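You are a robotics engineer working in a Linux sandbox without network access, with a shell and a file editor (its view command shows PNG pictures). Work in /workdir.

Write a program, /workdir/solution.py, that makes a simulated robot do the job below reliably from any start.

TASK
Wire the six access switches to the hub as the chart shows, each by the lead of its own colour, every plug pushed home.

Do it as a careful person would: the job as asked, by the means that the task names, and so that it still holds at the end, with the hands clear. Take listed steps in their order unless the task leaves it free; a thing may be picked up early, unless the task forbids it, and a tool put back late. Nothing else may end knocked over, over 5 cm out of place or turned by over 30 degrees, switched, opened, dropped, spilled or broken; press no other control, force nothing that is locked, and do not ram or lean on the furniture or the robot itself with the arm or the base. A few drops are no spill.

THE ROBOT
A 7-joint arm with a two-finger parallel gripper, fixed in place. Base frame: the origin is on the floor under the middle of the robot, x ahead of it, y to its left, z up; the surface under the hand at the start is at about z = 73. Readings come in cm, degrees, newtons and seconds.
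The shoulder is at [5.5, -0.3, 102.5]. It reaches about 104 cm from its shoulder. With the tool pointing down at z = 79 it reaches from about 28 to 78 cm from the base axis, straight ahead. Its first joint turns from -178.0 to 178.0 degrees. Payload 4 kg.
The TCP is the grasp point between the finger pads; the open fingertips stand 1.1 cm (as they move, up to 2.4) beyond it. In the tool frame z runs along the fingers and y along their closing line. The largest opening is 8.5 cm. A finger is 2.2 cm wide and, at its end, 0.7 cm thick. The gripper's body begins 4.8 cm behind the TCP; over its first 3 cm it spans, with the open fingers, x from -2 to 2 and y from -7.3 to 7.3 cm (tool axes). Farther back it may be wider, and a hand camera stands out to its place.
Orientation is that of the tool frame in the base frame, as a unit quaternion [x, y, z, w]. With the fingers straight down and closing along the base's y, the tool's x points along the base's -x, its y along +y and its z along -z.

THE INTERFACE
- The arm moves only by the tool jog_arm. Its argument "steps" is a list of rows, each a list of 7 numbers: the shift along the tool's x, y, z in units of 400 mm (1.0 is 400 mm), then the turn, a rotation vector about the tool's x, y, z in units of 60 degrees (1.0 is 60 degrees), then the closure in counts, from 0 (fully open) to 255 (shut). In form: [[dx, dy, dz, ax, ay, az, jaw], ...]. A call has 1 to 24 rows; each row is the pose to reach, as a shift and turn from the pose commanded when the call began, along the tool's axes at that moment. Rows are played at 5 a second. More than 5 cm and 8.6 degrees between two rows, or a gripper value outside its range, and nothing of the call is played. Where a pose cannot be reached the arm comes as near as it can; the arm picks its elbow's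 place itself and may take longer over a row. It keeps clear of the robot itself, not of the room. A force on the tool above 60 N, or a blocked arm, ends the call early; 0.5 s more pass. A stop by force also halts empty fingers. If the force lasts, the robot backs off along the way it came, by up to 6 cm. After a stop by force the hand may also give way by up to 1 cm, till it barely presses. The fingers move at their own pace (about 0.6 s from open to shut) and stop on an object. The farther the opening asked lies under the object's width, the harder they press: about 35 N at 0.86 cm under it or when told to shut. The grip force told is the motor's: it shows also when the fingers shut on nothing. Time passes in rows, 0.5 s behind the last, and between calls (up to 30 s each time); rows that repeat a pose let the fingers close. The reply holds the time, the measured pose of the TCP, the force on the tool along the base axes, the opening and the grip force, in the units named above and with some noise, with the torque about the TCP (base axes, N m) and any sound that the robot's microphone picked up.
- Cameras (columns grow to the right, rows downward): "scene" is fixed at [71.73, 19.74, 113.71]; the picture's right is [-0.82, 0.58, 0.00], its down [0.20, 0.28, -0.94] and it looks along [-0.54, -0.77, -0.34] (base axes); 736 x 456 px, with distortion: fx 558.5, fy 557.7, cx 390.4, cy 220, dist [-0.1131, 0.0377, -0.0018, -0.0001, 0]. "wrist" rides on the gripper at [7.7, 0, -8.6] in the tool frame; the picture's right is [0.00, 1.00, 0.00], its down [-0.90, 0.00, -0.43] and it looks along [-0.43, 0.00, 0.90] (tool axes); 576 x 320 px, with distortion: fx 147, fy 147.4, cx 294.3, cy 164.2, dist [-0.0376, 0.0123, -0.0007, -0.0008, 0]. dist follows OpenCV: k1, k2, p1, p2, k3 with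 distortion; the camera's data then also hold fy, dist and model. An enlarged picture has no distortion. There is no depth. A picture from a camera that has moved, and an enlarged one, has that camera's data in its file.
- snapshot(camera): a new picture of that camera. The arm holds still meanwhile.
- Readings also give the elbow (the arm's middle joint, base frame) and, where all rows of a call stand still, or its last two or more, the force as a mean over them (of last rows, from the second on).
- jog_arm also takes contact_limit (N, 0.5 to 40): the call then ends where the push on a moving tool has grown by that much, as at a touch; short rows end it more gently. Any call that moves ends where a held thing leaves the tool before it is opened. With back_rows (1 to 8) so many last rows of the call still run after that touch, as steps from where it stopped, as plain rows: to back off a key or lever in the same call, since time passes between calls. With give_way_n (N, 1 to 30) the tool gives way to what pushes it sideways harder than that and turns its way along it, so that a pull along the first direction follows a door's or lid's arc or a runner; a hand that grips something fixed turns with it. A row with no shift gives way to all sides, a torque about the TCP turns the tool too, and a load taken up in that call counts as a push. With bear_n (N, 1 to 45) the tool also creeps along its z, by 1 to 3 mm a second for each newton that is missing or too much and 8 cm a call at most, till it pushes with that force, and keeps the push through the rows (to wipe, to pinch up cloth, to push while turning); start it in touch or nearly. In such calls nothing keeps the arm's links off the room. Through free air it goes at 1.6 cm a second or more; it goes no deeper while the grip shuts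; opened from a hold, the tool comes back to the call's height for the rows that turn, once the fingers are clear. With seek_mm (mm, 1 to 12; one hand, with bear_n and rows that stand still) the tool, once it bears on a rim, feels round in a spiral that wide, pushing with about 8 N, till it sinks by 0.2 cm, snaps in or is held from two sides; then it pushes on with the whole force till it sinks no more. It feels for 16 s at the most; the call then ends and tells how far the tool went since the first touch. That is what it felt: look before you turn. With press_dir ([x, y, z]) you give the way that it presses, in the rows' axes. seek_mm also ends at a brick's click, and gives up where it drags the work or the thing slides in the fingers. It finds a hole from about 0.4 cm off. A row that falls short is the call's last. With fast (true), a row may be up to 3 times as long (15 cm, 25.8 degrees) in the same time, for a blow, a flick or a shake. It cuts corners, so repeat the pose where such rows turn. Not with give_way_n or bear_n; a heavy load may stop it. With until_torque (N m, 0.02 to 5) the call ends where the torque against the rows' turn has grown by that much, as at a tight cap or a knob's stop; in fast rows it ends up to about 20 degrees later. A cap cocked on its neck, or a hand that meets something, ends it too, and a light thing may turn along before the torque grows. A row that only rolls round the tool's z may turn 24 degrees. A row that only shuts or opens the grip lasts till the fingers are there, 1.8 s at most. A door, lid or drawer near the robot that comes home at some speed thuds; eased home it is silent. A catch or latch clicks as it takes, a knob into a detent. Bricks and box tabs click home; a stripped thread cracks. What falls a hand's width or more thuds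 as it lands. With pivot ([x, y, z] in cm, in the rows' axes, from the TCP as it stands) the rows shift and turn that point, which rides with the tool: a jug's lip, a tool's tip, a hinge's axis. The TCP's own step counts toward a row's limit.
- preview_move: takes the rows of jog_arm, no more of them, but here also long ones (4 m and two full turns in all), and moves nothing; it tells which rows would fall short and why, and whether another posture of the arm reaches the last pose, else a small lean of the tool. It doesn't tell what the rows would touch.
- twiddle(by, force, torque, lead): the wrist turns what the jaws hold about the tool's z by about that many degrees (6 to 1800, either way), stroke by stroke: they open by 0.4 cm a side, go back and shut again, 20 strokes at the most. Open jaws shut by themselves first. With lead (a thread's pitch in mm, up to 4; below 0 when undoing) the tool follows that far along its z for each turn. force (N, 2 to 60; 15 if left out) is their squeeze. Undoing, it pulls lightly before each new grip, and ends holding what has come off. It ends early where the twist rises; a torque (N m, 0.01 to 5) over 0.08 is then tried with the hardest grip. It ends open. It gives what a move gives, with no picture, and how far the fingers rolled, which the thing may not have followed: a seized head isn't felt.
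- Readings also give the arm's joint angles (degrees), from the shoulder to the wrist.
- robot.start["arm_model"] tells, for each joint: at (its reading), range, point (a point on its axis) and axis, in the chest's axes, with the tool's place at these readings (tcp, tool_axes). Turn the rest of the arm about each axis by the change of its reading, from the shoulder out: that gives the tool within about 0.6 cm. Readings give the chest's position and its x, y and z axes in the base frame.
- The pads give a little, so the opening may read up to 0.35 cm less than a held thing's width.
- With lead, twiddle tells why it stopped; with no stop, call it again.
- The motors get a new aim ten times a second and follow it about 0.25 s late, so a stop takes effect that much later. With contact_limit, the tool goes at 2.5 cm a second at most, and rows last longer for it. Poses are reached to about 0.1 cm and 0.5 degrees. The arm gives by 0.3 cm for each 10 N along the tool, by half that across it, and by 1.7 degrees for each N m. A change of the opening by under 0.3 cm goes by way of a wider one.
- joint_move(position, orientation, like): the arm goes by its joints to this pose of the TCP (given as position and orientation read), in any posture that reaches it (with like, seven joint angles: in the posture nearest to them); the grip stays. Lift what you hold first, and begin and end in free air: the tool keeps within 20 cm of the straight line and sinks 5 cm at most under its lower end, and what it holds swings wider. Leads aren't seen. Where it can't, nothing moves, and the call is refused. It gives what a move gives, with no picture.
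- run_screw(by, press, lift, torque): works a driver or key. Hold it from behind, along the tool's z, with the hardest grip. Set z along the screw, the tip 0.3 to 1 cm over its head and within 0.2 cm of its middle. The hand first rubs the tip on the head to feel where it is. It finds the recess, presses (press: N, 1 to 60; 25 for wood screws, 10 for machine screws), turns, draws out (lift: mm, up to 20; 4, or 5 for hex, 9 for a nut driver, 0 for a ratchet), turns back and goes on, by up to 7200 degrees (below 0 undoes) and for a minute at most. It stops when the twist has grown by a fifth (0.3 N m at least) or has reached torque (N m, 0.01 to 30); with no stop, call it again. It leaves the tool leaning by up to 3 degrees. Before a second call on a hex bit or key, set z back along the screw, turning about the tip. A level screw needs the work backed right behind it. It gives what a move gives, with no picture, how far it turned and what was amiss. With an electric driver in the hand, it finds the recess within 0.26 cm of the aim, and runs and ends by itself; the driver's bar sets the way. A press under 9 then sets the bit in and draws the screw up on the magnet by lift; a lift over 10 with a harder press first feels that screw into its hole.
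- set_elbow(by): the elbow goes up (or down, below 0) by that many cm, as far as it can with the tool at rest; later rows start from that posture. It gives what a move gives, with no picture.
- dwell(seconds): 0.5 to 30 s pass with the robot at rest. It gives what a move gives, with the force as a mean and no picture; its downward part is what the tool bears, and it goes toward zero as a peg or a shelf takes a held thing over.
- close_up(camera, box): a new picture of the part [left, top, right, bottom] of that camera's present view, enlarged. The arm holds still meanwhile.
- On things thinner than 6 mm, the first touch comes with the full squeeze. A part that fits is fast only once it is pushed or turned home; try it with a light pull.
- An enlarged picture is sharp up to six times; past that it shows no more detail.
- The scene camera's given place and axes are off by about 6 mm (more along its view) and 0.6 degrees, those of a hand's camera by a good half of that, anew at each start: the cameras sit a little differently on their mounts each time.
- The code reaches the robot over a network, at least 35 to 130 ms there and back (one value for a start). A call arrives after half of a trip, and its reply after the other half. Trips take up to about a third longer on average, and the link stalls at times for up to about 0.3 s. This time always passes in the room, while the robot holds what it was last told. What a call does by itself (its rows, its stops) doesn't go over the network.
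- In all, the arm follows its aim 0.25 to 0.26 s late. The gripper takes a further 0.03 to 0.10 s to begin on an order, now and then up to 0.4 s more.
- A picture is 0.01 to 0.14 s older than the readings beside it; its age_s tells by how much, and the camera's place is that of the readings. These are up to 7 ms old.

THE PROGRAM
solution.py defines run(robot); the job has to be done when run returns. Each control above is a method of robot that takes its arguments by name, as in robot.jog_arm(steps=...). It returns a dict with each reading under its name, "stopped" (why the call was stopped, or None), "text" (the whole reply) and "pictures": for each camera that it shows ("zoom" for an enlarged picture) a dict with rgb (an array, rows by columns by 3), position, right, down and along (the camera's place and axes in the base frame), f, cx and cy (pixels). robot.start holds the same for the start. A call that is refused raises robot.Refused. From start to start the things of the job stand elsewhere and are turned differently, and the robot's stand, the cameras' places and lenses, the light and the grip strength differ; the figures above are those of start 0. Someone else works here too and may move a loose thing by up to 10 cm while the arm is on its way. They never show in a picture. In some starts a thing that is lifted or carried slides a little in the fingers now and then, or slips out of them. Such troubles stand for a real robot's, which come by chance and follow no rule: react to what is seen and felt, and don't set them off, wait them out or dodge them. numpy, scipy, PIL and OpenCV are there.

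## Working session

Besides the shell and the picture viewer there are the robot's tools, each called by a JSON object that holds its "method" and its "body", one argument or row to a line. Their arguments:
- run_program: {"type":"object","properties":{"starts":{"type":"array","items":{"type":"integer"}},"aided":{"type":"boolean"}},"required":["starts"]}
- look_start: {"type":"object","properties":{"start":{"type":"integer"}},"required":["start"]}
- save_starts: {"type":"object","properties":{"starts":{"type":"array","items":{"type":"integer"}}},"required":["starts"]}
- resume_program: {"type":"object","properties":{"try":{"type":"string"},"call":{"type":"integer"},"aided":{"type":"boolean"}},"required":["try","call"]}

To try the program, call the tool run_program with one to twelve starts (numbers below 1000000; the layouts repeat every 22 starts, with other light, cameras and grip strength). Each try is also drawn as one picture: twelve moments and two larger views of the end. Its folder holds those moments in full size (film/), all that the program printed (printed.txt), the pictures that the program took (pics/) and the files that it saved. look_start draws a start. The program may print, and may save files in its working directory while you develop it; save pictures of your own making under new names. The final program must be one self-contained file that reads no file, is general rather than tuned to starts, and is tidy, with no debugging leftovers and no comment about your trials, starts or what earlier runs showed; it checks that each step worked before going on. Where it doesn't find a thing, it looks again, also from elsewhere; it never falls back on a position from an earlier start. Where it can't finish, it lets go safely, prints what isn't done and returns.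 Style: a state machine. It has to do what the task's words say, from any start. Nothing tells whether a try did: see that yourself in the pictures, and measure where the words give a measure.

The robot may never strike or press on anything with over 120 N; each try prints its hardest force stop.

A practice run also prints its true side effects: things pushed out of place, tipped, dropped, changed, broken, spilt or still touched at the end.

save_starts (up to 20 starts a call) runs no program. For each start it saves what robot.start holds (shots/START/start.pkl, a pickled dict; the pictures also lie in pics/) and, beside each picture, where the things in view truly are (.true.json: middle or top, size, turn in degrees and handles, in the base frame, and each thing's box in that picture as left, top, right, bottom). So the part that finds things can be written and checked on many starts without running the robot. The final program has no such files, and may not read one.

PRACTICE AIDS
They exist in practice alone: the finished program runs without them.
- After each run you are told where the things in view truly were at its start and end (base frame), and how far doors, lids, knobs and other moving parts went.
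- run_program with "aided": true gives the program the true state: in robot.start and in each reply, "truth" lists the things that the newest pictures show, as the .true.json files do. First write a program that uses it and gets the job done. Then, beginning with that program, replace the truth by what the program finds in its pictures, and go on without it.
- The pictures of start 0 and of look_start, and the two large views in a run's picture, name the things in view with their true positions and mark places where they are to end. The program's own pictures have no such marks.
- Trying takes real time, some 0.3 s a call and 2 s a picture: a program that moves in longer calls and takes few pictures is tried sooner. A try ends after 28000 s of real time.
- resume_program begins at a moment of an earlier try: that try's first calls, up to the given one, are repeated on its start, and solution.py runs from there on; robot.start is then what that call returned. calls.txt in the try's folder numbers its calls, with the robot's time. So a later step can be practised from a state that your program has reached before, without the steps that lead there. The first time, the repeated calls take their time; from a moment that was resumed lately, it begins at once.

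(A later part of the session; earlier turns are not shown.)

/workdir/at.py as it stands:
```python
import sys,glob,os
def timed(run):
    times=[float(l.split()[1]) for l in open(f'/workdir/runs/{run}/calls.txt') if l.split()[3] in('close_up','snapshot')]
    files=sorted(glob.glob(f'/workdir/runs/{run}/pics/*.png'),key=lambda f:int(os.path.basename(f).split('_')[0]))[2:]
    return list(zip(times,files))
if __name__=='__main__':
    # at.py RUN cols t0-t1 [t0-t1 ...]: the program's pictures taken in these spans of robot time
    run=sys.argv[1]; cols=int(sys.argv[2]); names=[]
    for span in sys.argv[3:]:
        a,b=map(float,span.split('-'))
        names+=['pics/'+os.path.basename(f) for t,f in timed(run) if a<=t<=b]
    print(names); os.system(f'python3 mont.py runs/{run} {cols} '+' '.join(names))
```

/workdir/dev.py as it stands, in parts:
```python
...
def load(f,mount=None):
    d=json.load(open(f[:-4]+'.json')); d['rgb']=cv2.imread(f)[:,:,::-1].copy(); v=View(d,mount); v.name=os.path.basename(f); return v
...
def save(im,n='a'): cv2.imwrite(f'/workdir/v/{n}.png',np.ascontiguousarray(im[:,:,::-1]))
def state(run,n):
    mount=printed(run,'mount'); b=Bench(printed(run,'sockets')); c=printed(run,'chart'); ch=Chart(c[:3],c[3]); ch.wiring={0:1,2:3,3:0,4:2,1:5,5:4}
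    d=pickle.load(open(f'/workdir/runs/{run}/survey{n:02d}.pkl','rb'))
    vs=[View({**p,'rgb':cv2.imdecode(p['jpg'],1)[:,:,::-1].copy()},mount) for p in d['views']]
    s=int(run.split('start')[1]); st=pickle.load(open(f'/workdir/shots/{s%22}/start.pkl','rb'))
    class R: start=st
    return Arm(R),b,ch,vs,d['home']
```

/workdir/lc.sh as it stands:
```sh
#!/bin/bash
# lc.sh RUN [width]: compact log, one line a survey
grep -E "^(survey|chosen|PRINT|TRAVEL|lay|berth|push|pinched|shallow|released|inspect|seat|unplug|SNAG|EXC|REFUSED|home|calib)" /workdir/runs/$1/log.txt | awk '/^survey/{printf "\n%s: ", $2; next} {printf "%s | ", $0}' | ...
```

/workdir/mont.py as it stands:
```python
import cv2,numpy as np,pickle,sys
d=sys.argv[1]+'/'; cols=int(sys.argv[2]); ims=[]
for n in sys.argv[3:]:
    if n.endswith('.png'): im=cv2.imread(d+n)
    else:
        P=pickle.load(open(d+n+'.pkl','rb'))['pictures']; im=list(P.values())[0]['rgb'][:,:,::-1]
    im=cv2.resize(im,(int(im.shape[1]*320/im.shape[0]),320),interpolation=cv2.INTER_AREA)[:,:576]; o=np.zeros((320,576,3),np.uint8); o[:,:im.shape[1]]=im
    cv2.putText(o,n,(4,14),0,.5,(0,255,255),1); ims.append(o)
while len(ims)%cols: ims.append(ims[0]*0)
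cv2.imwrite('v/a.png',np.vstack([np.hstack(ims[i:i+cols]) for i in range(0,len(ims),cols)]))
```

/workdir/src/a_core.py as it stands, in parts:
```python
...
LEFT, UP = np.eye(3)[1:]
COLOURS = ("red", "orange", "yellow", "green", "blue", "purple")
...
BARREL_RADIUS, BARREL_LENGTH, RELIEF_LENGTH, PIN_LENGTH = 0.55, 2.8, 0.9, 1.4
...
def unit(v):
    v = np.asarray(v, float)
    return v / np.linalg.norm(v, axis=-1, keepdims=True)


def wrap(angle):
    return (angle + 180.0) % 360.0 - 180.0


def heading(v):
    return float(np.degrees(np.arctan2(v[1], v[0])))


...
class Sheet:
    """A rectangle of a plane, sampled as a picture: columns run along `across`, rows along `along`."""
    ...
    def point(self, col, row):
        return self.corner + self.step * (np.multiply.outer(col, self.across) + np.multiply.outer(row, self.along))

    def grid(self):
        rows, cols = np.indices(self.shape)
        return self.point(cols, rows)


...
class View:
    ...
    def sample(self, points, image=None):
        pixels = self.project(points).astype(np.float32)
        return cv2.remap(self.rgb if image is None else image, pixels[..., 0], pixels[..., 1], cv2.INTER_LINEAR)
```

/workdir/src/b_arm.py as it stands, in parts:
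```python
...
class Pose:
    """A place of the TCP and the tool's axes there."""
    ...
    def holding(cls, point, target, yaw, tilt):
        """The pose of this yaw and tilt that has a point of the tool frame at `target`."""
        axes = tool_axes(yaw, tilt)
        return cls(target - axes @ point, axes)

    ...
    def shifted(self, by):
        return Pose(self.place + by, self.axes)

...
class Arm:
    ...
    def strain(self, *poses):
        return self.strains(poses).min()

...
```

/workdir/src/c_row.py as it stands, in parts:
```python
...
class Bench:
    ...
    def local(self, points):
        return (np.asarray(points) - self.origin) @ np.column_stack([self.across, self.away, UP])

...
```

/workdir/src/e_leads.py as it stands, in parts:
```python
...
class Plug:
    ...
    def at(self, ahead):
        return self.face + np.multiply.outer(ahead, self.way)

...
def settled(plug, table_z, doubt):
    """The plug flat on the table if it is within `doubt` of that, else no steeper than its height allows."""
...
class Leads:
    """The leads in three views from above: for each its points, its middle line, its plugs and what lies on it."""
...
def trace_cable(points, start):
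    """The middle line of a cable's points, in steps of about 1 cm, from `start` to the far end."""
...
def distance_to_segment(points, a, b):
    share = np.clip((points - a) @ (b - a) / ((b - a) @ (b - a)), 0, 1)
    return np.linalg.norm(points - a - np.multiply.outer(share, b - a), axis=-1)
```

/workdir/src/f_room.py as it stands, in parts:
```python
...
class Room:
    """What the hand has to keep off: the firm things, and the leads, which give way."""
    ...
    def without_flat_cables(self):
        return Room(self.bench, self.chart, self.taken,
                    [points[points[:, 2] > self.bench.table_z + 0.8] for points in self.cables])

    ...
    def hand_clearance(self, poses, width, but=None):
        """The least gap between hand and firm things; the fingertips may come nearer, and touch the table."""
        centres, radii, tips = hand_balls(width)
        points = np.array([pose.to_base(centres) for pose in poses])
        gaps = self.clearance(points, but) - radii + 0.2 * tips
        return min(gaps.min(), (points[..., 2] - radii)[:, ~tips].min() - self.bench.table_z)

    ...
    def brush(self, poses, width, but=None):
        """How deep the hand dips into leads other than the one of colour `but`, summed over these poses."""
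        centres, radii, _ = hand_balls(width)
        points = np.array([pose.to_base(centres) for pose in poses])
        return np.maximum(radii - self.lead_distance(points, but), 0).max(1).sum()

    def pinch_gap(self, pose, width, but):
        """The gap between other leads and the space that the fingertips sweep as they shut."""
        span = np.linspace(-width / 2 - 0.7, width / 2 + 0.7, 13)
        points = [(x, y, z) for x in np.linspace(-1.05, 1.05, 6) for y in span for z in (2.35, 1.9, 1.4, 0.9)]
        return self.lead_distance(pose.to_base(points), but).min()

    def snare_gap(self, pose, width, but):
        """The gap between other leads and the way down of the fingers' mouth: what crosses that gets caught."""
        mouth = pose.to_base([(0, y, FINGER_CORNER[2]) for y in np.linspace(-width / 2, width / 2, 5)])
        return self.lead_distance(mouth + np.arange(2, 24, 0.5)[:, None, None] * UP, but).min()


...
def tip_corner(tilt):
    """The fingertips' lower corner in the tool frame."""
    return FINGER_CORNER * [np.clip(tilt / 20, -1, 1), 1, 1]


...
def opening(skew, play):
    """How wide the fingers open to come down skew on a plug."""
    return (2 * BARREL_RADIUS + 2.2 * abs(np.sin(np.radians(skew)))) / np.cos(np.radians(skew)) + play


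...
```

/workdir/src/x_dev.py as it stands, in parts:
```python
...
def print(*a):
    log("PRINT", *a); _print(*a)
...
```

View /workdir/v/a.png

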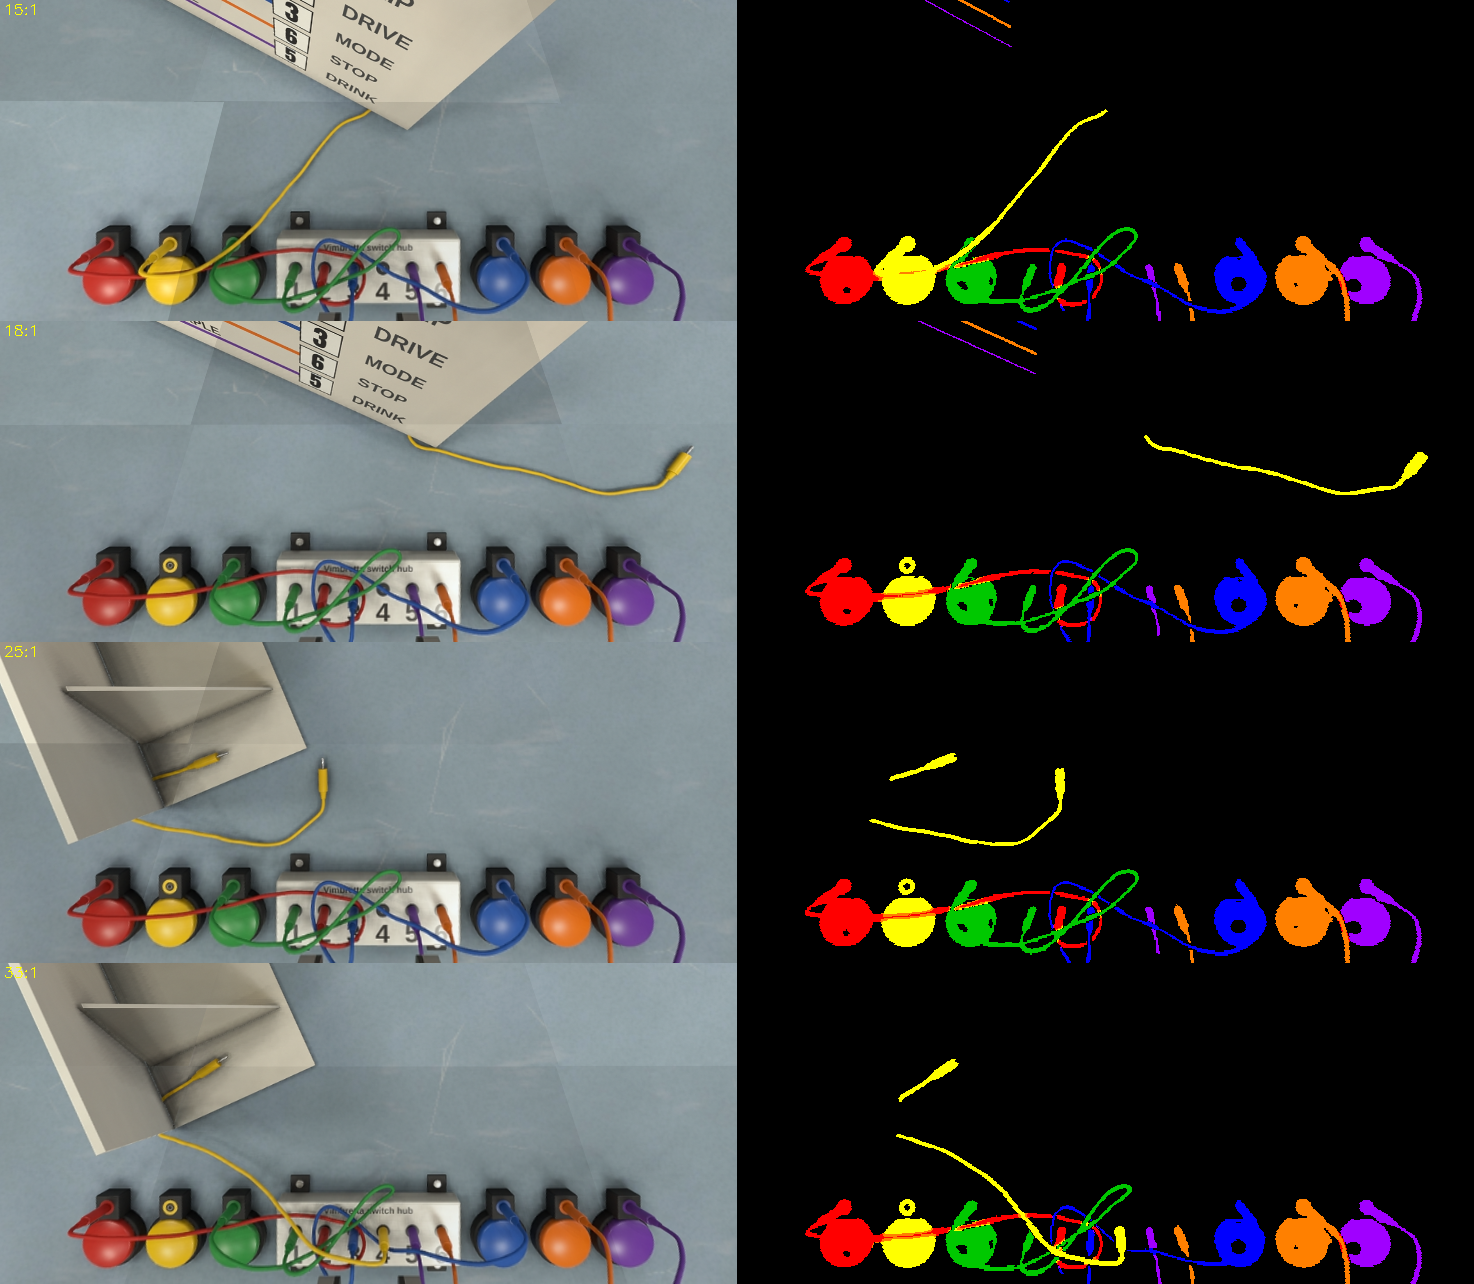

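```bash
cd /workdir && cat > t26.py <<'E'
from dev import *
rows=[]
run='022_start106'
for n,k in ((1,1),(14,1),(1,2),(1,0)):
    arm,b,ch,vs,home=state(run,n); v=vs[k]
    g=Sheet(b.point(0,0),b.across,-b.away,(-30,40),(-40,-15),0.1).grid()
    rows.append(v.sample(g))
save(np.vstack([np.hstack(rows[:2]),np.hstack(rows[2:])]),'b')
print(b.local(ch.foot), wrap(heading(ch.across)-heading(b.across)))
for s in (18,106):
    d=json.load(open(glob.glob(f'shots/{s}/pics/*scene.true.json')[0]))
    for t in (d if isinstance(d,list) else d.get('things',d)):
        if 'yellow' in str(t)[:60] or 'chart' in str(t)[:60]: print(s,str(t)[:260])
E
python3 t26.py; python3 mont.py runs/022_start106 2 f13_released.png f14_released.png f15_laid.png f17_laid.png; python3 -c "
import cv2,numpy as np
a=cv2.imread('v/a.png');b=cv2.imread('v/b.png');w=b.shape[1]
a=np.pad(a,((0,0),(0,w-a.shape[1]),(0,0)));cv2.imwrite('v/a.png',np.vstack([b,a]))"
```

```text
[-0.833 29.918  1.087] -4.172758301634076
18 {'name': 'yellow lead', 'centre': [62.6, -24.9, 73.4], 'corners': [[60.8, -4.1, 73.5], [60.8, -4.1, 73.5], [65.2, -45.5, 73.7], [65.2, -45.5, 73.7]], 'top_z': 73.8, 'box': [380, 250, 576, 305]}
18 {'name': 'yellow plug', 'centre': [60.6, -1.7, 73.5], 'size': [1.1, 1.1, 5.1], 'yaw': 6.0, 'tilt': 90, 'foot_top_z': [72.8, 74.3], 'box': [362, 246, 381, 254]}
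18 {'name': 'yellow plug', 'centre': [65.0, -47.8, 73.6], 'size': [1.1, 1.1, 5.1], 'yaw': 178.0, 'tilt': 88, 'foot_top_z': [72.7, 74.4], 'box': [575, 302, 604, 316]}
106 {'name': 'yellow lead', 'centre': [62.6, -24.9, 73.4], 'corners': [[60.8, -4.1, 73.5], [60.8, -4.1, 73.5], [65.2, -45.5, 73.7], [65.2, -45.5, 73.7]], 'top_z': 73.8, 'box': [445, 236, 608, 327]}
106 {'name': 'yellow plug', 'centre': [60.6, -1.7, 73.5], 'size': [1.1, 1.1, 5.1], 'yaw': 6.0, 'tilt': 90, 'foot_top_z': [72.8, 74.3], 'box': [432, 229, 447, 238]}
106 {'name': 'yellow plug', 'centre': [65.0, -47.8, 73.6], 'size': [1.1, 1.1, 5.1], 'yaw': 178.0, 'tilt': 88, 'foot_top_z': [72.7, 74.4], 'box': [606, 323, 631, 345]}
```

View /workdir/v/a.png

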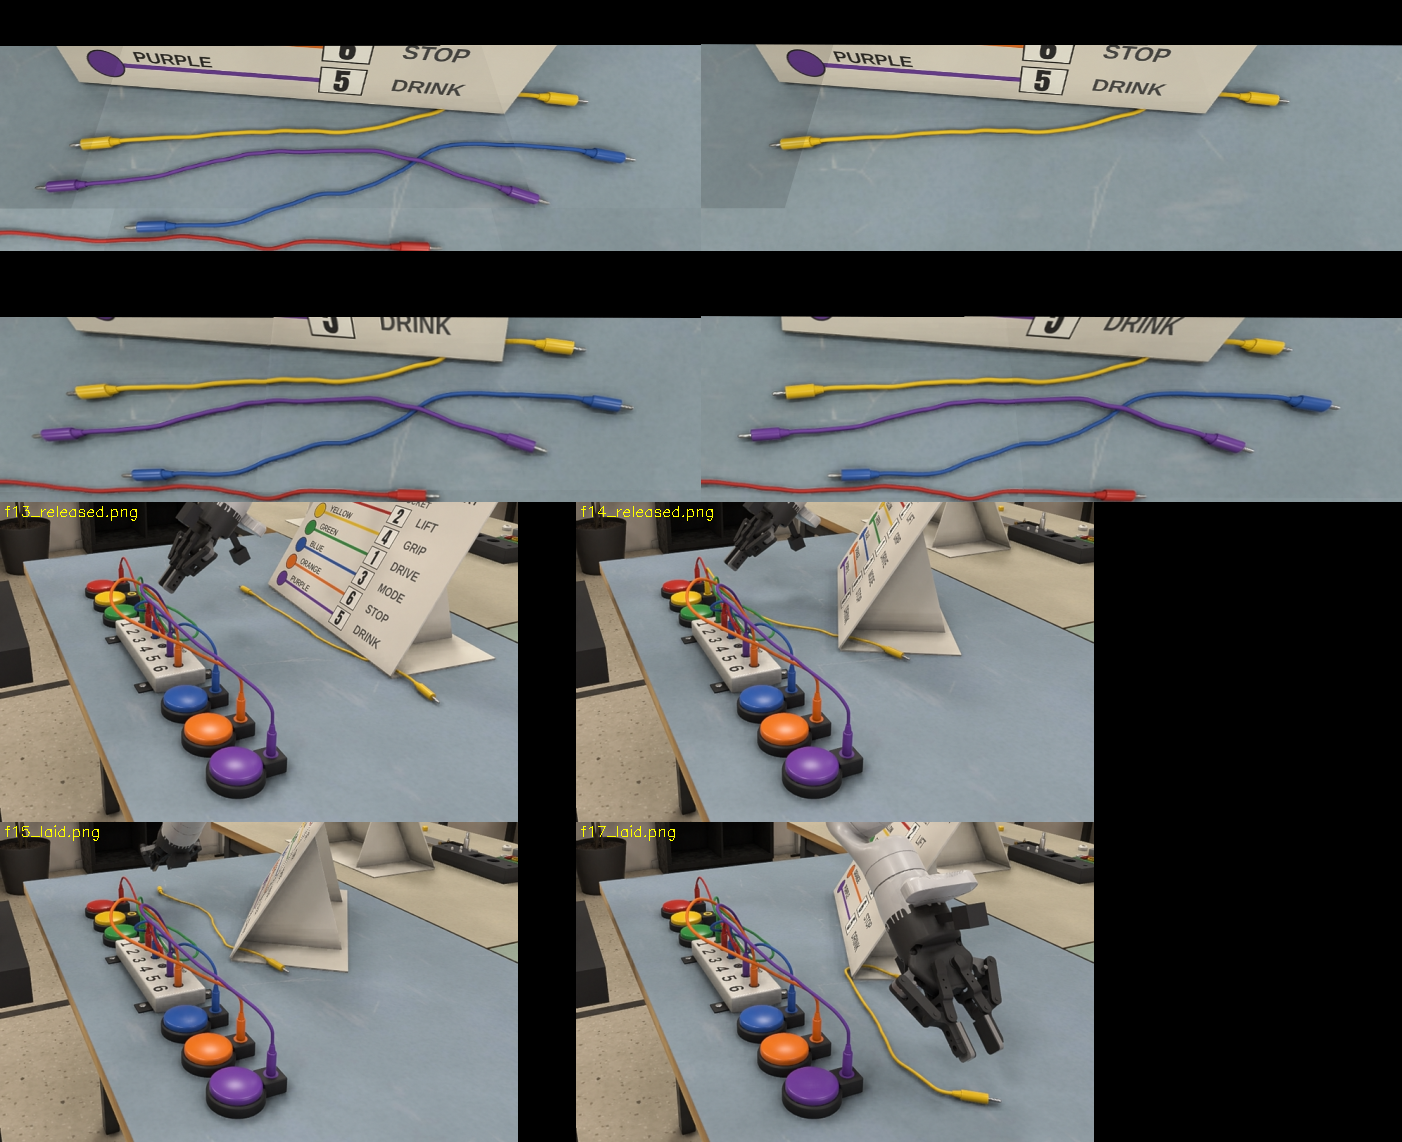

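```bash
cd /workdir && cat > t27.py <<'E'
from dev import *
seen=set()
for r in sorted(os.listdir('runs'),reverse=True):
    s=int(r.split('start')[1])
    if s%22 in seen or not os.path.exists(f'runs/{r}/survey01.pkl'): continue
    seen.add(s%22)
    arm,b,ch,vs,home=state(r,1); L=Leads(vs,b,ch); fw=np.cross(ch.across,UP)
    c=int(np.argmin([((p-ch.foot)@fw).min() for p in L.points]))
    print(s%22,r,COLOURS[c],'line',((L.lines[c]-ch.foot)@fw).min().round(1),'plugs',[(((p.middle-ch.foot)@np.array([ch.across,fw]).T).round(1).tolist()) for p in L.plugs[c]],'nplugs',sum(map(len,L.plugs)),'chart',b.local(ch.foot).round(1),round(wrap(heading(ch.across)-heading(b.across))))
E
python3 t27.py | sort -n
```

```text
0 015_start0 yellow line 1.6 plugs [[-17.5, 8.7], [28.3, 1.7]] nplugs 12 chart [-3.9 32.1  0.9] -6
1 016_start1 yellow line 2.8 plugs [[16.7, 9.0], [-29.1, 3.1]] nplugs 12 chart [ 0.7 32.5  0.9] 3
3 022_start3 yellow line 4.8 plugs [[-21.2, 5.2], [22.6, 19.6]] nplugs 12 chart [10.4 32.2  1.1] 7
4 022_start136 yellow line 5.5 plugs [[30.4, 7.4], [-15.8, 5.4]] nplugs 12 chart [-3.5 33.2  1. ] -1
5 022_start159 yellow line 2.7 plugs [[-19.6, 2.7], [26.8, 4.2]] nplugs 12 chart [-11.2  31.3   1. ] 4
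6 015_start6 yellow line 4.1 plugs [[-37.8, 9.9], [8.1, 4.1]] nplugs 12 chart [ 8.3 34.7  0.9] 0
7 016_start7 yellow line 0.1 plugs [[13.2, 4.4], [-33.0, 0.0]] nplugs 12 chart [ 3.1 31.6  0.9] 3
8 022_start8 yellow line 5.1 plugs [[11.1, 5.3], [-35.1, 6.4]] nplugs 12 chart [ 4.7 33.6  1.1] 0
10 016_start10 yellow line 0.9 plugs [[-29.8, 1.0], [16.3, 4.8]] nplugs 12 chart [-2.1 28.8  0.9] -1
11 022_start143 yellow line 2.4 plugs [[18.9, 2.4], [-27.0, 7.8]] nplugs 12 chart [ 8.6 29.3  1.1] -7
12 022_start100 yellow line 5.2 plugs [[26.5, 5.8], [-19.8, 5.4]] nplugs 12 chart [-12.   32.6   1. ] -1
13 016_start13 purple line -0.1 plugs [[-18.2, 8.6], [28.0, 10.4]] nplugs 12 chart [-6.  30.   0.9] 3
14 022_start168 yellow line 3.6 plugs [[36.7, 3.9], [-9.7, 3.8]] nplugs 12 chart [-4.4 30.1  1.1] -1
15 022_start37 yellow line 5.3 plugs [[-8.8, 5.2], [36.7, 12.7]] nplugs 11 chart [-2.7 31.4  0.9] 6
16 022_start16 yellow line 3.1 plugs [[-11.2, 3.6], [35.1, 3.3]] nplugs 12 chart [-1.3 29.   1. ] 4
17 022_start149 yellow line 2.8 plugs [[21.3, 3.2], [-24.5, 10.0]] nplugs 12 chart [ 5.3 31.6  1. ] -9
18 022_start106 yellow line -0.0 plugs [[26.3, -2.0], [-18.9, 5.6]] nplugs 12 chart [-0.8 29.9  1.1] -4
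19 022_start173 orange line 1.2 plugs [[-14.0, 2.4], [24.8, 14.6]] nplugs 12 chart [-3.  28.   1.1] -3
21 016_start21 yellow line 3.2 plugs [[31.2, 3.6], [-15.1, 3.3]] nplugs 12 chart [-8.2 31.2  0.9] 1
```

```bash
cd /workdir && cat t12.py; cat > t28.py <<'E'
from dev import *
run,n=sys.argv[1].split(':'); c=int(sys.argv[2])
arm,b,ch,vs,home=state(run,int(n)); L=Leads(vs,b,ch); room=Room(b,ch,set(home),L.points)
p=[settled(p,b.table_z,0.3) for p in L.plugs[c] if b.local(p.middle)[1]>5][0]
print([ (b.local(q.middle),q.pitch) for q in L.plugs[c]])
for k,pts in enumerate(L.points):
    near=pts[np.linalg.norm(pts-p.middle,axis=1)<3]
    if len(near) and k!=c: print(COLOURS[k],len(near),np.percentile(b.local(near)[:,2],[0,25,50,75,90,100]))
r2=room.without_flat_cables()
for skew in (0,15,-15,30,-30):
  for behind in (0.7,1.4,2.1):
    middle=p.at(-behind); tips=np.r_[middle[:2], max(middle[2]-BARREL_RADIUS,b.table_z+0.4)]
    pose=Pose.holding(tip_corner(0),tips,heading(p.way)+skew,0); w=opening(skew,0.6)
    print(skew,behind,round(r2.pinch_gap(pose,w,c),2),round(r2.snare_gap(pose,w,c),2),end=' | ')
print()
line=trace_cable(room.cables[c][distance_to_segment(room.cables[c], p.face, p.tail) > 1.0], p.tail)
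for i in range(1,14):
    point,way=line[i],unit(line[i-1]-line[i+1]); out=[]
    for tilt in (25,0):
        corner=np.r_[point[:2],max(point[2]-0.9,b.table_z)]
        pose=Pose.holding(tip_corner(tilt),corner,heading(way),tilt); d=[pose.shifted(h*UP) for h in (0,1.5,4,8)]
        out.append(np.round([room.pinch_gap(pose,1.3,c),room.snare_gap(pose,1.3,c),room.hand_clearance(d,1.3),arm.strain(d[0],d[-1]),room.brush(d,1.3,c)],2))
    print(b.local(point).round(1),*out)
E
python3 t28.py 022_start136:4 5
```

```text
from dev import *
for a in sys.argv[1:]:
    run,n=a.split(':'); n=int(n)
    arm,b,ch,vs,home=state(run,n); t=time.time(); L=Leads(vs,b,ch); room=Room(b,ch,set(home),L.points); print('==',a,'leads',round(time.time()-t,1),{COLOURS[k]:[COLOURS[o] for o in c] for k,c in enumerate(L.covered_by) if c})
    j=Job.__new__(Job); j.arm,j.bench,j.chart,j.leads,j.room,j.plugged=arm,b,ch,L,room,home; j.setbacks=Counter(); j.tried=[]; j.doubtful=set(); j.checked=set()
    print('astray',[COLOURS[c] for c in range(6) if j.is_astray(c)],[len(l) for l in L.lines]); t=time.time(); s=j.choose(); print(round(time.time()-t,1))
    if s is State.UNPLUG: del j.plugged[j.socket]; j.socket=None
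    if s in (State.PICK,State.PINCH,State.UNPLUG):
        g=j.grasp.pose.shifted(8*UP)
        t=time.time(); q=arm.best_posture(g,j.grasp.pose)[0]; r=plan_route(arm,ch,g,q,89); print('route',round(time.time()-t,2),len(r),q.round())
        arm.pose,arm.joints=r[-1]
        if j.socket is not None:
            t=time.time(); p=plan_plugging(arm,room,j.socket,j.grasp.held).pose; so=stand_off(b,p); q=arm.best_posture(so,p)[0]; r=plan_route(arm,ch,so,q,88); print('berth',round(time.time()-t,2),round(wrap(p.yaw-heading(b.away))))
            for p,q in r: print('    ',b.local(p.place).round(),q.round(),round(wrap(p.yaw-heading(b.away))),round(angle_between(p.axes[:,2],-UP)))
        else:
            t=time.time(); an=j.anchor(j.colour); oe=max(L.lines[j.colour][[0,-1]] if an is None else [an],key=lambda e:np.linalg.norm(e-j.grasp.pose.place)); arm.pose=j.grasp.pose.shifted(4*UP); p=plan_laying(arm,room,j.grasp.held,oe,an is not None); print('other',b.local(oe),'virtual',p and b.local(j.grasp.held.carried_to(p).face),'lay',round(time.time()-t,1),p and (b.local(p.place),wrap(p.yaw-heading(b.across))))
[(array([-3.668, 11.722,  0.627]), -5.2103030872414084)]
red 163 [0.1   0.25  0.383 0.75  0.85  1.15 ]
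orange 103 [0.1   0.1   0.325 0.596 0.85  1.   ]
green 64 [0.1   0.1   0.3   0.55  0.623 1.   ]
0 0.7 0.06 1.44 | 0 1.4 0.05 1.35 | 0 2.1 0.06 1.29 | 15 0.7 0.09 1.29 | 15 1.4 0.06 1.26 | 15 2.1 0.08 1.29 | -15 0.7 0.06 1.51 | -15 1.4 0.08 1.28 | -15 2.1 0.07 1.25 | 30 0.7 0.05 1.28 | 30 1.4 0.06 1.32 | 30 2.1 0.08 1.26 | -30 0.7 0.09 1.45 | -30 1.4 0.06 1.38 | -30 2.1 0.06 1.25 | 
[0.8 9.9 0.6] [0.06 1.62 0.84 0.   0.17] [0.07 1.15 0.7  0.   0.25]
[2.1 9.3 0.6] [0.06 1.64 0.84 0.   0.23] [0.07 1.16 0.7  0.   0.27]
[2.9 9.  0.7] [0.07 1.62 0.84 0.   0.03] [0.06 1.36 0.7  0.   0.  ]
[4.4 8.3 0.8] [0.05 1.62 0.84 0.   0.  ] [0.08 1.16 0.7  0.   0.15]
[5.5 7.8 0.8] [0.05 1.62 0.84 0.   0.32] [0.05 1.18 0.7  0.   0.32]
[6.8 7.3 0.7] [0.1  1.68 0.84 0.   0.16] [0.07 1.58 0.36 0.   0.29]
[7.9 6.7 0.8] [0.19 2.04 0.24 0.   1.28] [ 0.14  1.9  -0.15  0.    0.  ]
[8.9 6.3 1.1] [ 0.6   2.45 -0.07  0.    2.11] [ 0.68  2.31 -0.15  0.    0.  ]
[10.3  5.7  1.4] [1.31 2.87 0.35 0.   0.49] [1.29 2.92 0.2  0.   0.  ]
[11.5  5.1  2. ] [1.86 3.7  0.67 0.   0.33] [1.99 3.91 0.66 0.   0.  ]
[12.2  4.8  2.5] [2.62 4.48 0.84 0.   0.86] [2.55 4.26 0.85 0.   0.  ]
[13.3  4.2  3.2] [3.68 4.08 1.06 0.   2.43] [3.45 3.09 0.9  0.   0.  ]
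[14.   3.9  3.7] [4.28 3.27 0.57 0.   1.78] [3.99 2.28 0.86 0.   0.  ]
```

```bash
cd /workdir && grep -E "^(survey|down|dab)" runs/022_start136/log.txt | awk '/^survey/{printf "\n%s: ", $2; next} {printf "%s | ", $0}' | sed -E 's/ +/ /g' | cut -c1-200 | sed -n '15,28p'; python3 - <<'E'
L=[l.split() for l in open('/workdir/runs/022_start136/calls.txt')]
import collections
print(collections.Counter(l[3] for l in L))
E
./lc.sh 022_start37 330 | sed -E 's/PRINT //; s/ to None//; s/ cost//; s/rel gap/rel/'
```

```text
14: 
15: down [ 0.02 -0.06 -0.04] w 2.15 2.2 [0. 0.4 0.5] False | 
16: 
17: down [-0.11 0.02 0.01] w 3.57 3.6 [ 0.9 -0.3 -0.1] False | dab 0 0 0.72 [ 0.08 -0.02] [-0.57 -0.8 2.23] | 
18: down [ 0.09 -0.09 0.01] w 3.07 3.0 [-0.7 1.2 0.2] False | dab 0 0 0.65 [-0.03 -0.01] [-0.33 0.43 2.29] | 
19: down [ 0.08 -0.04 -0.03] w 2.48 2.5 [-0.2 -0.6 1. ] False | dab 0 0 0.89 [-0.13 -0.03] [-1.24 0.28 3.03] | 
20: 
21: down [ 0.03 -0.05 0.02] w 2.16 2.2 [0.9 0.1 1.3] False | 
22: down [-0.07 -0.15 -0.03] w 2.46 2.5 [-1.5 0. 2.2] False | dab 0 0 0.63 [-0. 0.01] [0.21 0.06 2.51] | 
23: down [-0.01 0.08 -0.01] w 2.52 2.5 [-0.4 0.8 2.3] False | dab 0 0 0.67 [-0.01 -0.04] [-0.24 0.43 2.19] | 
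24: down [0.07 0.01 0.03] w 2.49 2.5 [-0.5 -0.5 0.3] False | dab 0 0 0.61 [-0.01 -0.01] [0.12 0.49 2.13] | 
25: down [ 0.11 -0.02 -0.12] w 4.94 5.0 [-0.6 0.2 0.5] False | 
26: down [-0.03 0.04 0.04] w 2.22 2.2 [ 0.1 -0.2 1. ] False | 
27: down [-0.06 -0. -0.03] w 2.49 2.5 [-0.3 0.6 1.7] False | dab 0 0 0.65 [-0.04 -0.01] [-0.1 -0.17 2.16] | 
Counter({'close_up': 611, 'joint_move': 577, 'jog_arm': 453, 'snapshot': 1})
calib 54 0.01 0.02 [6, 6, 6, 6, 6, 5, 2, 3, 3, 4, 4, 3] | 
1: PINCH green [-3.3 -5.7 4.1] 0.28 tilt 25 | pinched 0.27 | lay (([-26.3, 14. , 2.8]), -180) over 0.4 | 
2: PINCH red [-29.5 -12.7 3. ] 0.19 tilt 25 | pinched 0.31 | lay (([20.7, 12. , 2.8]), 0) over -0.0 | 
3: PICK yellow [-9.1 25.3 2.4] to 8 0.44 tilt 50 | BL -10 tilt 40 | push -0.06 snap | rel -0.05 | 
4: PINCH yellow [ 6.8 16.3 2.9] 0.21 tilt 25 | pinched 0.27 | lay (([ 0.4, 16. , 2.8]), 0) over 2.3 | 
5: PICK yellow [ 8. 19.1 2.8] 0.7 tilt 0 | shallow 1.07 | lay (([ 6. , 16. , 2.8]), 20) over -2.3 | 
6: PICK yellow [ 4.5 16.4 2.4] to 3 0.07 tilt 50 | BL 0 tilt 39 | push -0.02 snap | rel 0.02 | 
7: PICK purple [19.3 17.3 2.4] to 11 0.07 tilt 50 | BL 50 tilt 15 | BL 50 tilt 15 | BL 50 tilt 15 | purple lead: the plug did not go in | lay (([31.7, 14.1, 2.8]), 0) over -2.8 | 
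8: PINCH red [ 8.3 10.8 2.6] 4.74 tilt 25 | pinched 0.27 | lay (([-7.1, 14. , 2.8]), -180) over 16.6 | 
9: PICK red [-18.4 16. 2.4] to 6 0.07 tilt 50 | BL -10 tilt 40 | push -0.07 snap | rel -0.07 | 
10: PINCH red [-3.8 10.5 4.9] 0.3 tilt 25 | pinched 0.28 | lay (([-16.9, 11.9, 2.8]), 40) over 3.1 | 
11: PICK red [-12.5 14.5 3.1] to 1 0.66 tilt 37 | BL 0 tilt 35 | push 0.06 | push -0.12 snap | rel -0.05 | 
12: PICK orange [14.3 12.6 2.4] to 7 0.07 tilt 50 | BL 30 tilt 40 | BL 30 tilt 40 | BL 40 tilt 56 | push -0.09 snap | rel -0.03 | 
13: PICK orange [-10.4 10.4 2.4] to 5 0.07 tilt 50 | BL 10 tilt 40 | push 0.37 | push 0.12 | BL 0 tilt 40 | push 0.21 | push -0.16 snap | rel None | 
14: PINCH green [-23.4 27.1 4.4] 0.95 tilt 25 | pinched 0.28 | lay (([-32. , 14. , 2.8]), -180) over 3.7 | 
15: PICK green [-31.5 20.2 2.4] to 9 0.07 tilt 50 | BL 0 tilt 40 | push -0.05 snap | rel -0.07 | 
16: PINCH green [-9.4 11.3 2.6] 1.94 tilt 25 | pinched 0.29 | lay (([-11.1, 7.6, 2.8]), 20) over 21.3 | 
17: PINCH green [-9.8 13.2 3.5] 1.23 tilt 25 | pinched 0.28 | lay (([-6.8, 8.1, 2.8]), 20) over 19.9 | 
18: PICK green [1.6 9.7 2.4] to 0 0.15 tilt 50 | BL 0 tilt 40 | push 0.25 | push 0.25 | BL 0 tilt 40 | push 0.59 | push 0.44 | BL 20 tilt 47 | push 0.23 | push 0.17 | green lead: the plug did not go in | lay (([13.2, 13.3, 2.4]), 20) over -2.2 | 
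19: PICK green [11.5 13.9 2.4] to 0 0.07 tilt 50 | BL 0 tilt 40 | BL 30 tilt 54 | push -0.03 snap | rel 0.06 | 
20: PICK blue [29.2 19.2 2.4] to 10 1.01 tilt 50 | BL 20 tilt 39 | push -0.08 snap | rel -0.05 | 
21: PINCH blue [ 8.9 20.5 4.3] 3.37 tilt 25 | pinched 0.27 | lay (([1.7, 7.9, 2.8]), 160) over 14.5 | 
22: PICK blue [-9.5 18.2 2.4] to 2 0.07 tilt 50 | BL 0 tilt 34 | push 0.0 snap | rel 2.77e-17 | 
23: PICK purple [34.6 13. 2.4] to 11 0.07 tilt 50 | BL 40 tilt 40 | push -0.06 snap | rel -0.03 | 
24: PICK purple [-3.4 16.6 2.4] to 4 1.16 tilt 50 | BL 10 tilt 39 | push -0.02 snap | rel 0.04 | 
25: inspect 0 35 {8: -0.08, 9: -0.06, 6: -0.06} | inspect 0 35 {0: -0.02, 1: 0.0, 2: -0.04, 3: 0.02, 4: -0.02, 5: -0.04} | inspect 0 25 {10: -0.04, 11: -0.02, 7: -0.04} | home [0, 1, 2, 3, 4, 5, 6, 7, 8, 9, 10, 11] | All six leads are plugged in. | 
```

```bash
cd /workdir && for n in 7 12 13 18 19; do echo "--$n"; sed -n "/^survey $n\$/,/^survey $((n+1))\$/p" runs/022_start37/log.txt | grep -E "^(hold|push|STATE (INSERT|CARRY)|dab|berth unfit)" | sed -E 's/ +/ /g; s/real=[0-9]+//; s/STATE //' | tr '\n' '|'; echo; done; for r in runs/022*; do echo -n "$r "; grep -h "^softness" $r/log.txt | cut -c10-13 | tr '\n' ' '; grep "^hold" $r/log.txt | sed -E 's/.*fit ([0-9.]+).*/\1/' | sort -n | awk '{a[NR]=$1} END{print a[1],a[2],a[3],a[int(NR/4)],a[int(NR/2)],NR}'; done
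```

```text
--7
hold tip [-0.93 -1.05 0.49] tilt [-27. 8.9] fit 0.68 w 1.09|CARRY t=489.8 |INSERT t=511.1 |hold tip [-0.17 0.3 0.05] tilt [-7. 7.7] fit 0.5 w 1.09|CARRY t=511.1 |INSERT t=516.6 |hold tip [-0.62 -0.62 0.46] tilt [-14.1 19.7] fit 0.64 w 1.09|CARRY t=516.6 |INSERT t=522.1 |hold tip [ 1.39 -2.35 0.24] tilt [-8.5 10.6] fit 0.59 w 1.09|CARRY t=522.1 |
--12
hold tip [ 0.06 -0.11 -0.1 ] tilt [-0.2 -0.1] fit 0.95 w 1.09|CARRY t=855.6 |INSERT t=870.6 |hold tip [ 0.15 -0.58 0.45] tilt [-9.3 8.4] fit 0.64 w 1.09|CARRY t=870.6 |INSERT t=875.6 |hold tip [0.02 0.87 0.16] tilt [15.9 -0.1] fit 0.73 w 1.09|dab 0 0 1.1 [ 0.02 -0.03] [0.26 0.93 4.15]|dab 0.17 0 1.09 [ 0.16 -0.02] [0.18 0.63 4. ]|dab -0.17 0 1.12 [-0.2 -0.01] [0.12 1.11 4.03]|dab 0 0.16 1.11 [0.02 0.19] [0.17 0.85 4.06]|dab 0 -0.16 1.11 [ 0.01 -0.18] [0.3 0.97 4.03]|dab 0.34 0 1.09 [0.31 0.01] [0.41 0.81 4.16]|dab -0.34 0 1.11 [-0.34 -0.05] [0.48 0.62 4.26]|dab 0.2 0.16 1.09 [0.18 0.09] [0.44 1.09 4.08]|dab -0.2 -0.16 1.11 [-0.23 -0.22] [0.37 0.8 3.88]|dab 0.2 -0.16 1.07 [ 0.2 -0.21] [0.05 0.84 3.7 ]|dab -0.2 0.16 1.11 [-0.12 0.16] [0.72 0.66 4.04]|CARRY t=951.2 |INSERT t=954.4 |hold tip [-0.19 -0.73 -0.01] tilt [-16.3 -0.4] fit 0.82 w 1.09|dab 0 0 0.67 [ 0.01 -0.02] [0.05 0.2 2.24]|push -0.09 [ 0. -0.01] [0.57 1.61 9.3 ] heard: snap|
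--13
hold tip [ 0.08 -0.18 0.01] tilt [-0.2 -1.6] fit 0.95 w 1.09|CARRY t=1019.4 |INSERT t=1029.2 |hold tip [ 0.02 0.19 -0.14] tilt [-0.2 -1.7] fit 0.91 w 1.09|dab 0 0 0.72 [-0.01 0.05] [-0.1 0.18 2.18]|push 0.37 [0.01 0.04] [ 0.16 1.53 11.37] |push 0.12 [ 0.11 -0.04] [ 0.5 1.67 19.46] |CARRY t=1041.2 |INSERT t=1044.7 |hold tip [ 0.03 -0.32 0.05] tilt [ 0.4 -1.1] fit 0.82 w 1.11|dab 0 0 1.2 [ 0.01 -0.02] [-0.02 0.38 4.58]|dab 0.17 0 1.21 [ 0.18 -0.02] [0. 0.55 4.6 ]|dab -0.17 0 0.79 [-0.26 0.03] [-0.22 1.09 3.02]|push 0.21 [-0.22 0.02] [-0.62 3.41 9.71] |push -0.16 [-0.21 0.01] [-0.87 5.35 18.74] heard: snap|
--18
hold tip [-0.08 -0.08 -0.08] tilt [ 0. -0.2] fit 0.77 w 1.07|CARRY t=1355.0 |INSERT t=1368.7 |hold tip [0.12 0.14 0.12] tilt [-0.2 0.1] fit 0.77 w 1.07|dab 0 0 0.74 [ 0.04 -0.03] [-0.07 -0.05 2.23]|push 0.25 [ 0.01 -0. ] [-0.57 -0.03 10.15] |push 0.25 [ 0.01 -0. ] [-1.19 1.63 19.97] |CARRY t=1379.7 |INSERT t=1382.9 |hold tip [-0.08 0.4 -0.03] tilt [ 7.6 -0. ] fit 0.91 w 1.07|dab 0 0 1.26 [0.1 0.01] [ 0.28 -0.8 4.46]|dab 0.17 0 1.27 [0.11 0. ] [-0.21 0.44 4.52]|dab -0.17 0 1.3 [-0.21 -0.02] [-0.01 0.09 4.87]|dab 0 0.16 1.3 [-0.04 0.19] [-0.11 0.15 4.97]|dab 0 -0.16 1.3 [ 0. -0.19] [-0.03 0.05 4.32]|dab 0.34 0 0.87 [0.38 0.02] [0.19 0.21 2.91]|push 0.59 [0.37 0. ] [-0.12 0.95 11.44] |push 0.44 [ 0.36 -0.01] [-0.29 1.68 19.36] |CARRY t=1433.0 |INSERT t=1436.6 |hold tip [ 0.06 -0.45 -0.03] tilt [-6.6 -0. ] fit 0.86 w 1.07|dab 0 0 0.74 [-0.08 0.06] [-0.02 0.97 1.94]|push 0.23 [-0.07 0.02] [-0.36 2.1 10.81] |push 0.17 [-0.02 0.04] [ 0.02 2.52 20.1 ] |CARRY t=1448.8 |
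--19
hold tip [ 0.01 -0.08 -0.07] tilt [ 0.1 -0.4] fit 0.77 w 1.09|CARRY t=1505.2 |INSERT t=1518.7 |hold tip [-0.01 0.97 0.1 ] tilt [13.4 -0.2] fit 0.77 w 1.09|dab 0 0 1.2 [-0.05 -0.01] [0.06 0.37 4.14]|dab 0.17 0 1.2 [0.12 0.05] [ 0.18 -0.25 3.86]|dab -0.17 0 1.19 [-0.21 -0.04] [0.07 0.17 4.4 ]|dab 0 0.16 1.21 [-0.04 0.18] [-0.08 0.05 4.32]|dab 0 -0.16 1.19 [ 0.04 -0.19] [ 0.49 -0.17 4.06]|dab 0.34 0 1.19 [ 0.32 -0.03] [0.18 0.11 4.28]|dab -0.34 0 1.19 [-0.38 -0.05] [ 0.31 -0.04 4.2 ]|dab 0.2 0.16 1.2 [0.2 0.18] [ 0.31 -0.13 3.98]|dab -0.2 -0.16 1.19 [-0.24 -0.16] [0.06 0.38 4.77]|dab 0.2 -0.16 1.22 [ 0.19 -0.17] [ 0.23 -0.26 4.37]|dab -0.2 0.16 1.21 [-0.17 0.17] [0.12 0.19 4.28]|CARRY t=1580.9 |INSERT t=1584.7 |hold tip [-0.14 -0.87 0.04] tilt [-15. 0.3] fit 0.95 w 1.09|dab 0 0 0.69 [ 0.02 -0. ] [-0.01 0.39 2.12]|push -0.03 [-0.01 -0.01] [-0.26 1.23 8.93] heard: snap|
runs/022_start100 0.74 0.77 0.77 0.77 0.91 0.91 24
runs/022_start106 0.0 0.77 0.77 0.77 0.86 0.91 31
runs/022_start136 2.0 0.73 0.77 0.77 0.86 0.91 32
runs/022_start143 0.32 0.73 0.82 0.86 0.86 0.91 25
runs/022_start149 2.0 0.55 0.64 0.77 0.82 0.91 28
runs/022_start159 2.0 0.68 0.73 0.77 0.82 0.91 27
runs/022_start16 0.87 0.77 0.82 0.82 0.86 0.95 25
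runs/022_start168 1.70 0.73 0.73 0.77 0.82 0.91 24
runs/022_start173 0.45 0.77 0.82 0.82 0.91 0.91 24
runs/022_start3 0.0 0.86 0.86 0.91 0.91 0.95 25
runs/022_start37 1.72 0.5 0.59 0.64 0.77 0.86 36
runs/022_start8 0.76 0.86 0.86 0.91 0.91 0.95 24
```

```bash
cd /workdir && python3 at.py 022_start37 3 489-490 510.5-511.5 855-856 870-871 875-876 954-955 1382-1383.5 1518-1519.5 1584-1585
```

```text
['pics/426_zoom.png', 'pics/436_zoom.png', 'pics/707_zoom.png', 'pics/715_zoom.png', 'pics/719_zoom.png', 'pics/799_zoom.png', 'pics/1146_zoom.png', 'pics/1261_zoom.png', 'pics/1322_zoom.png']
```

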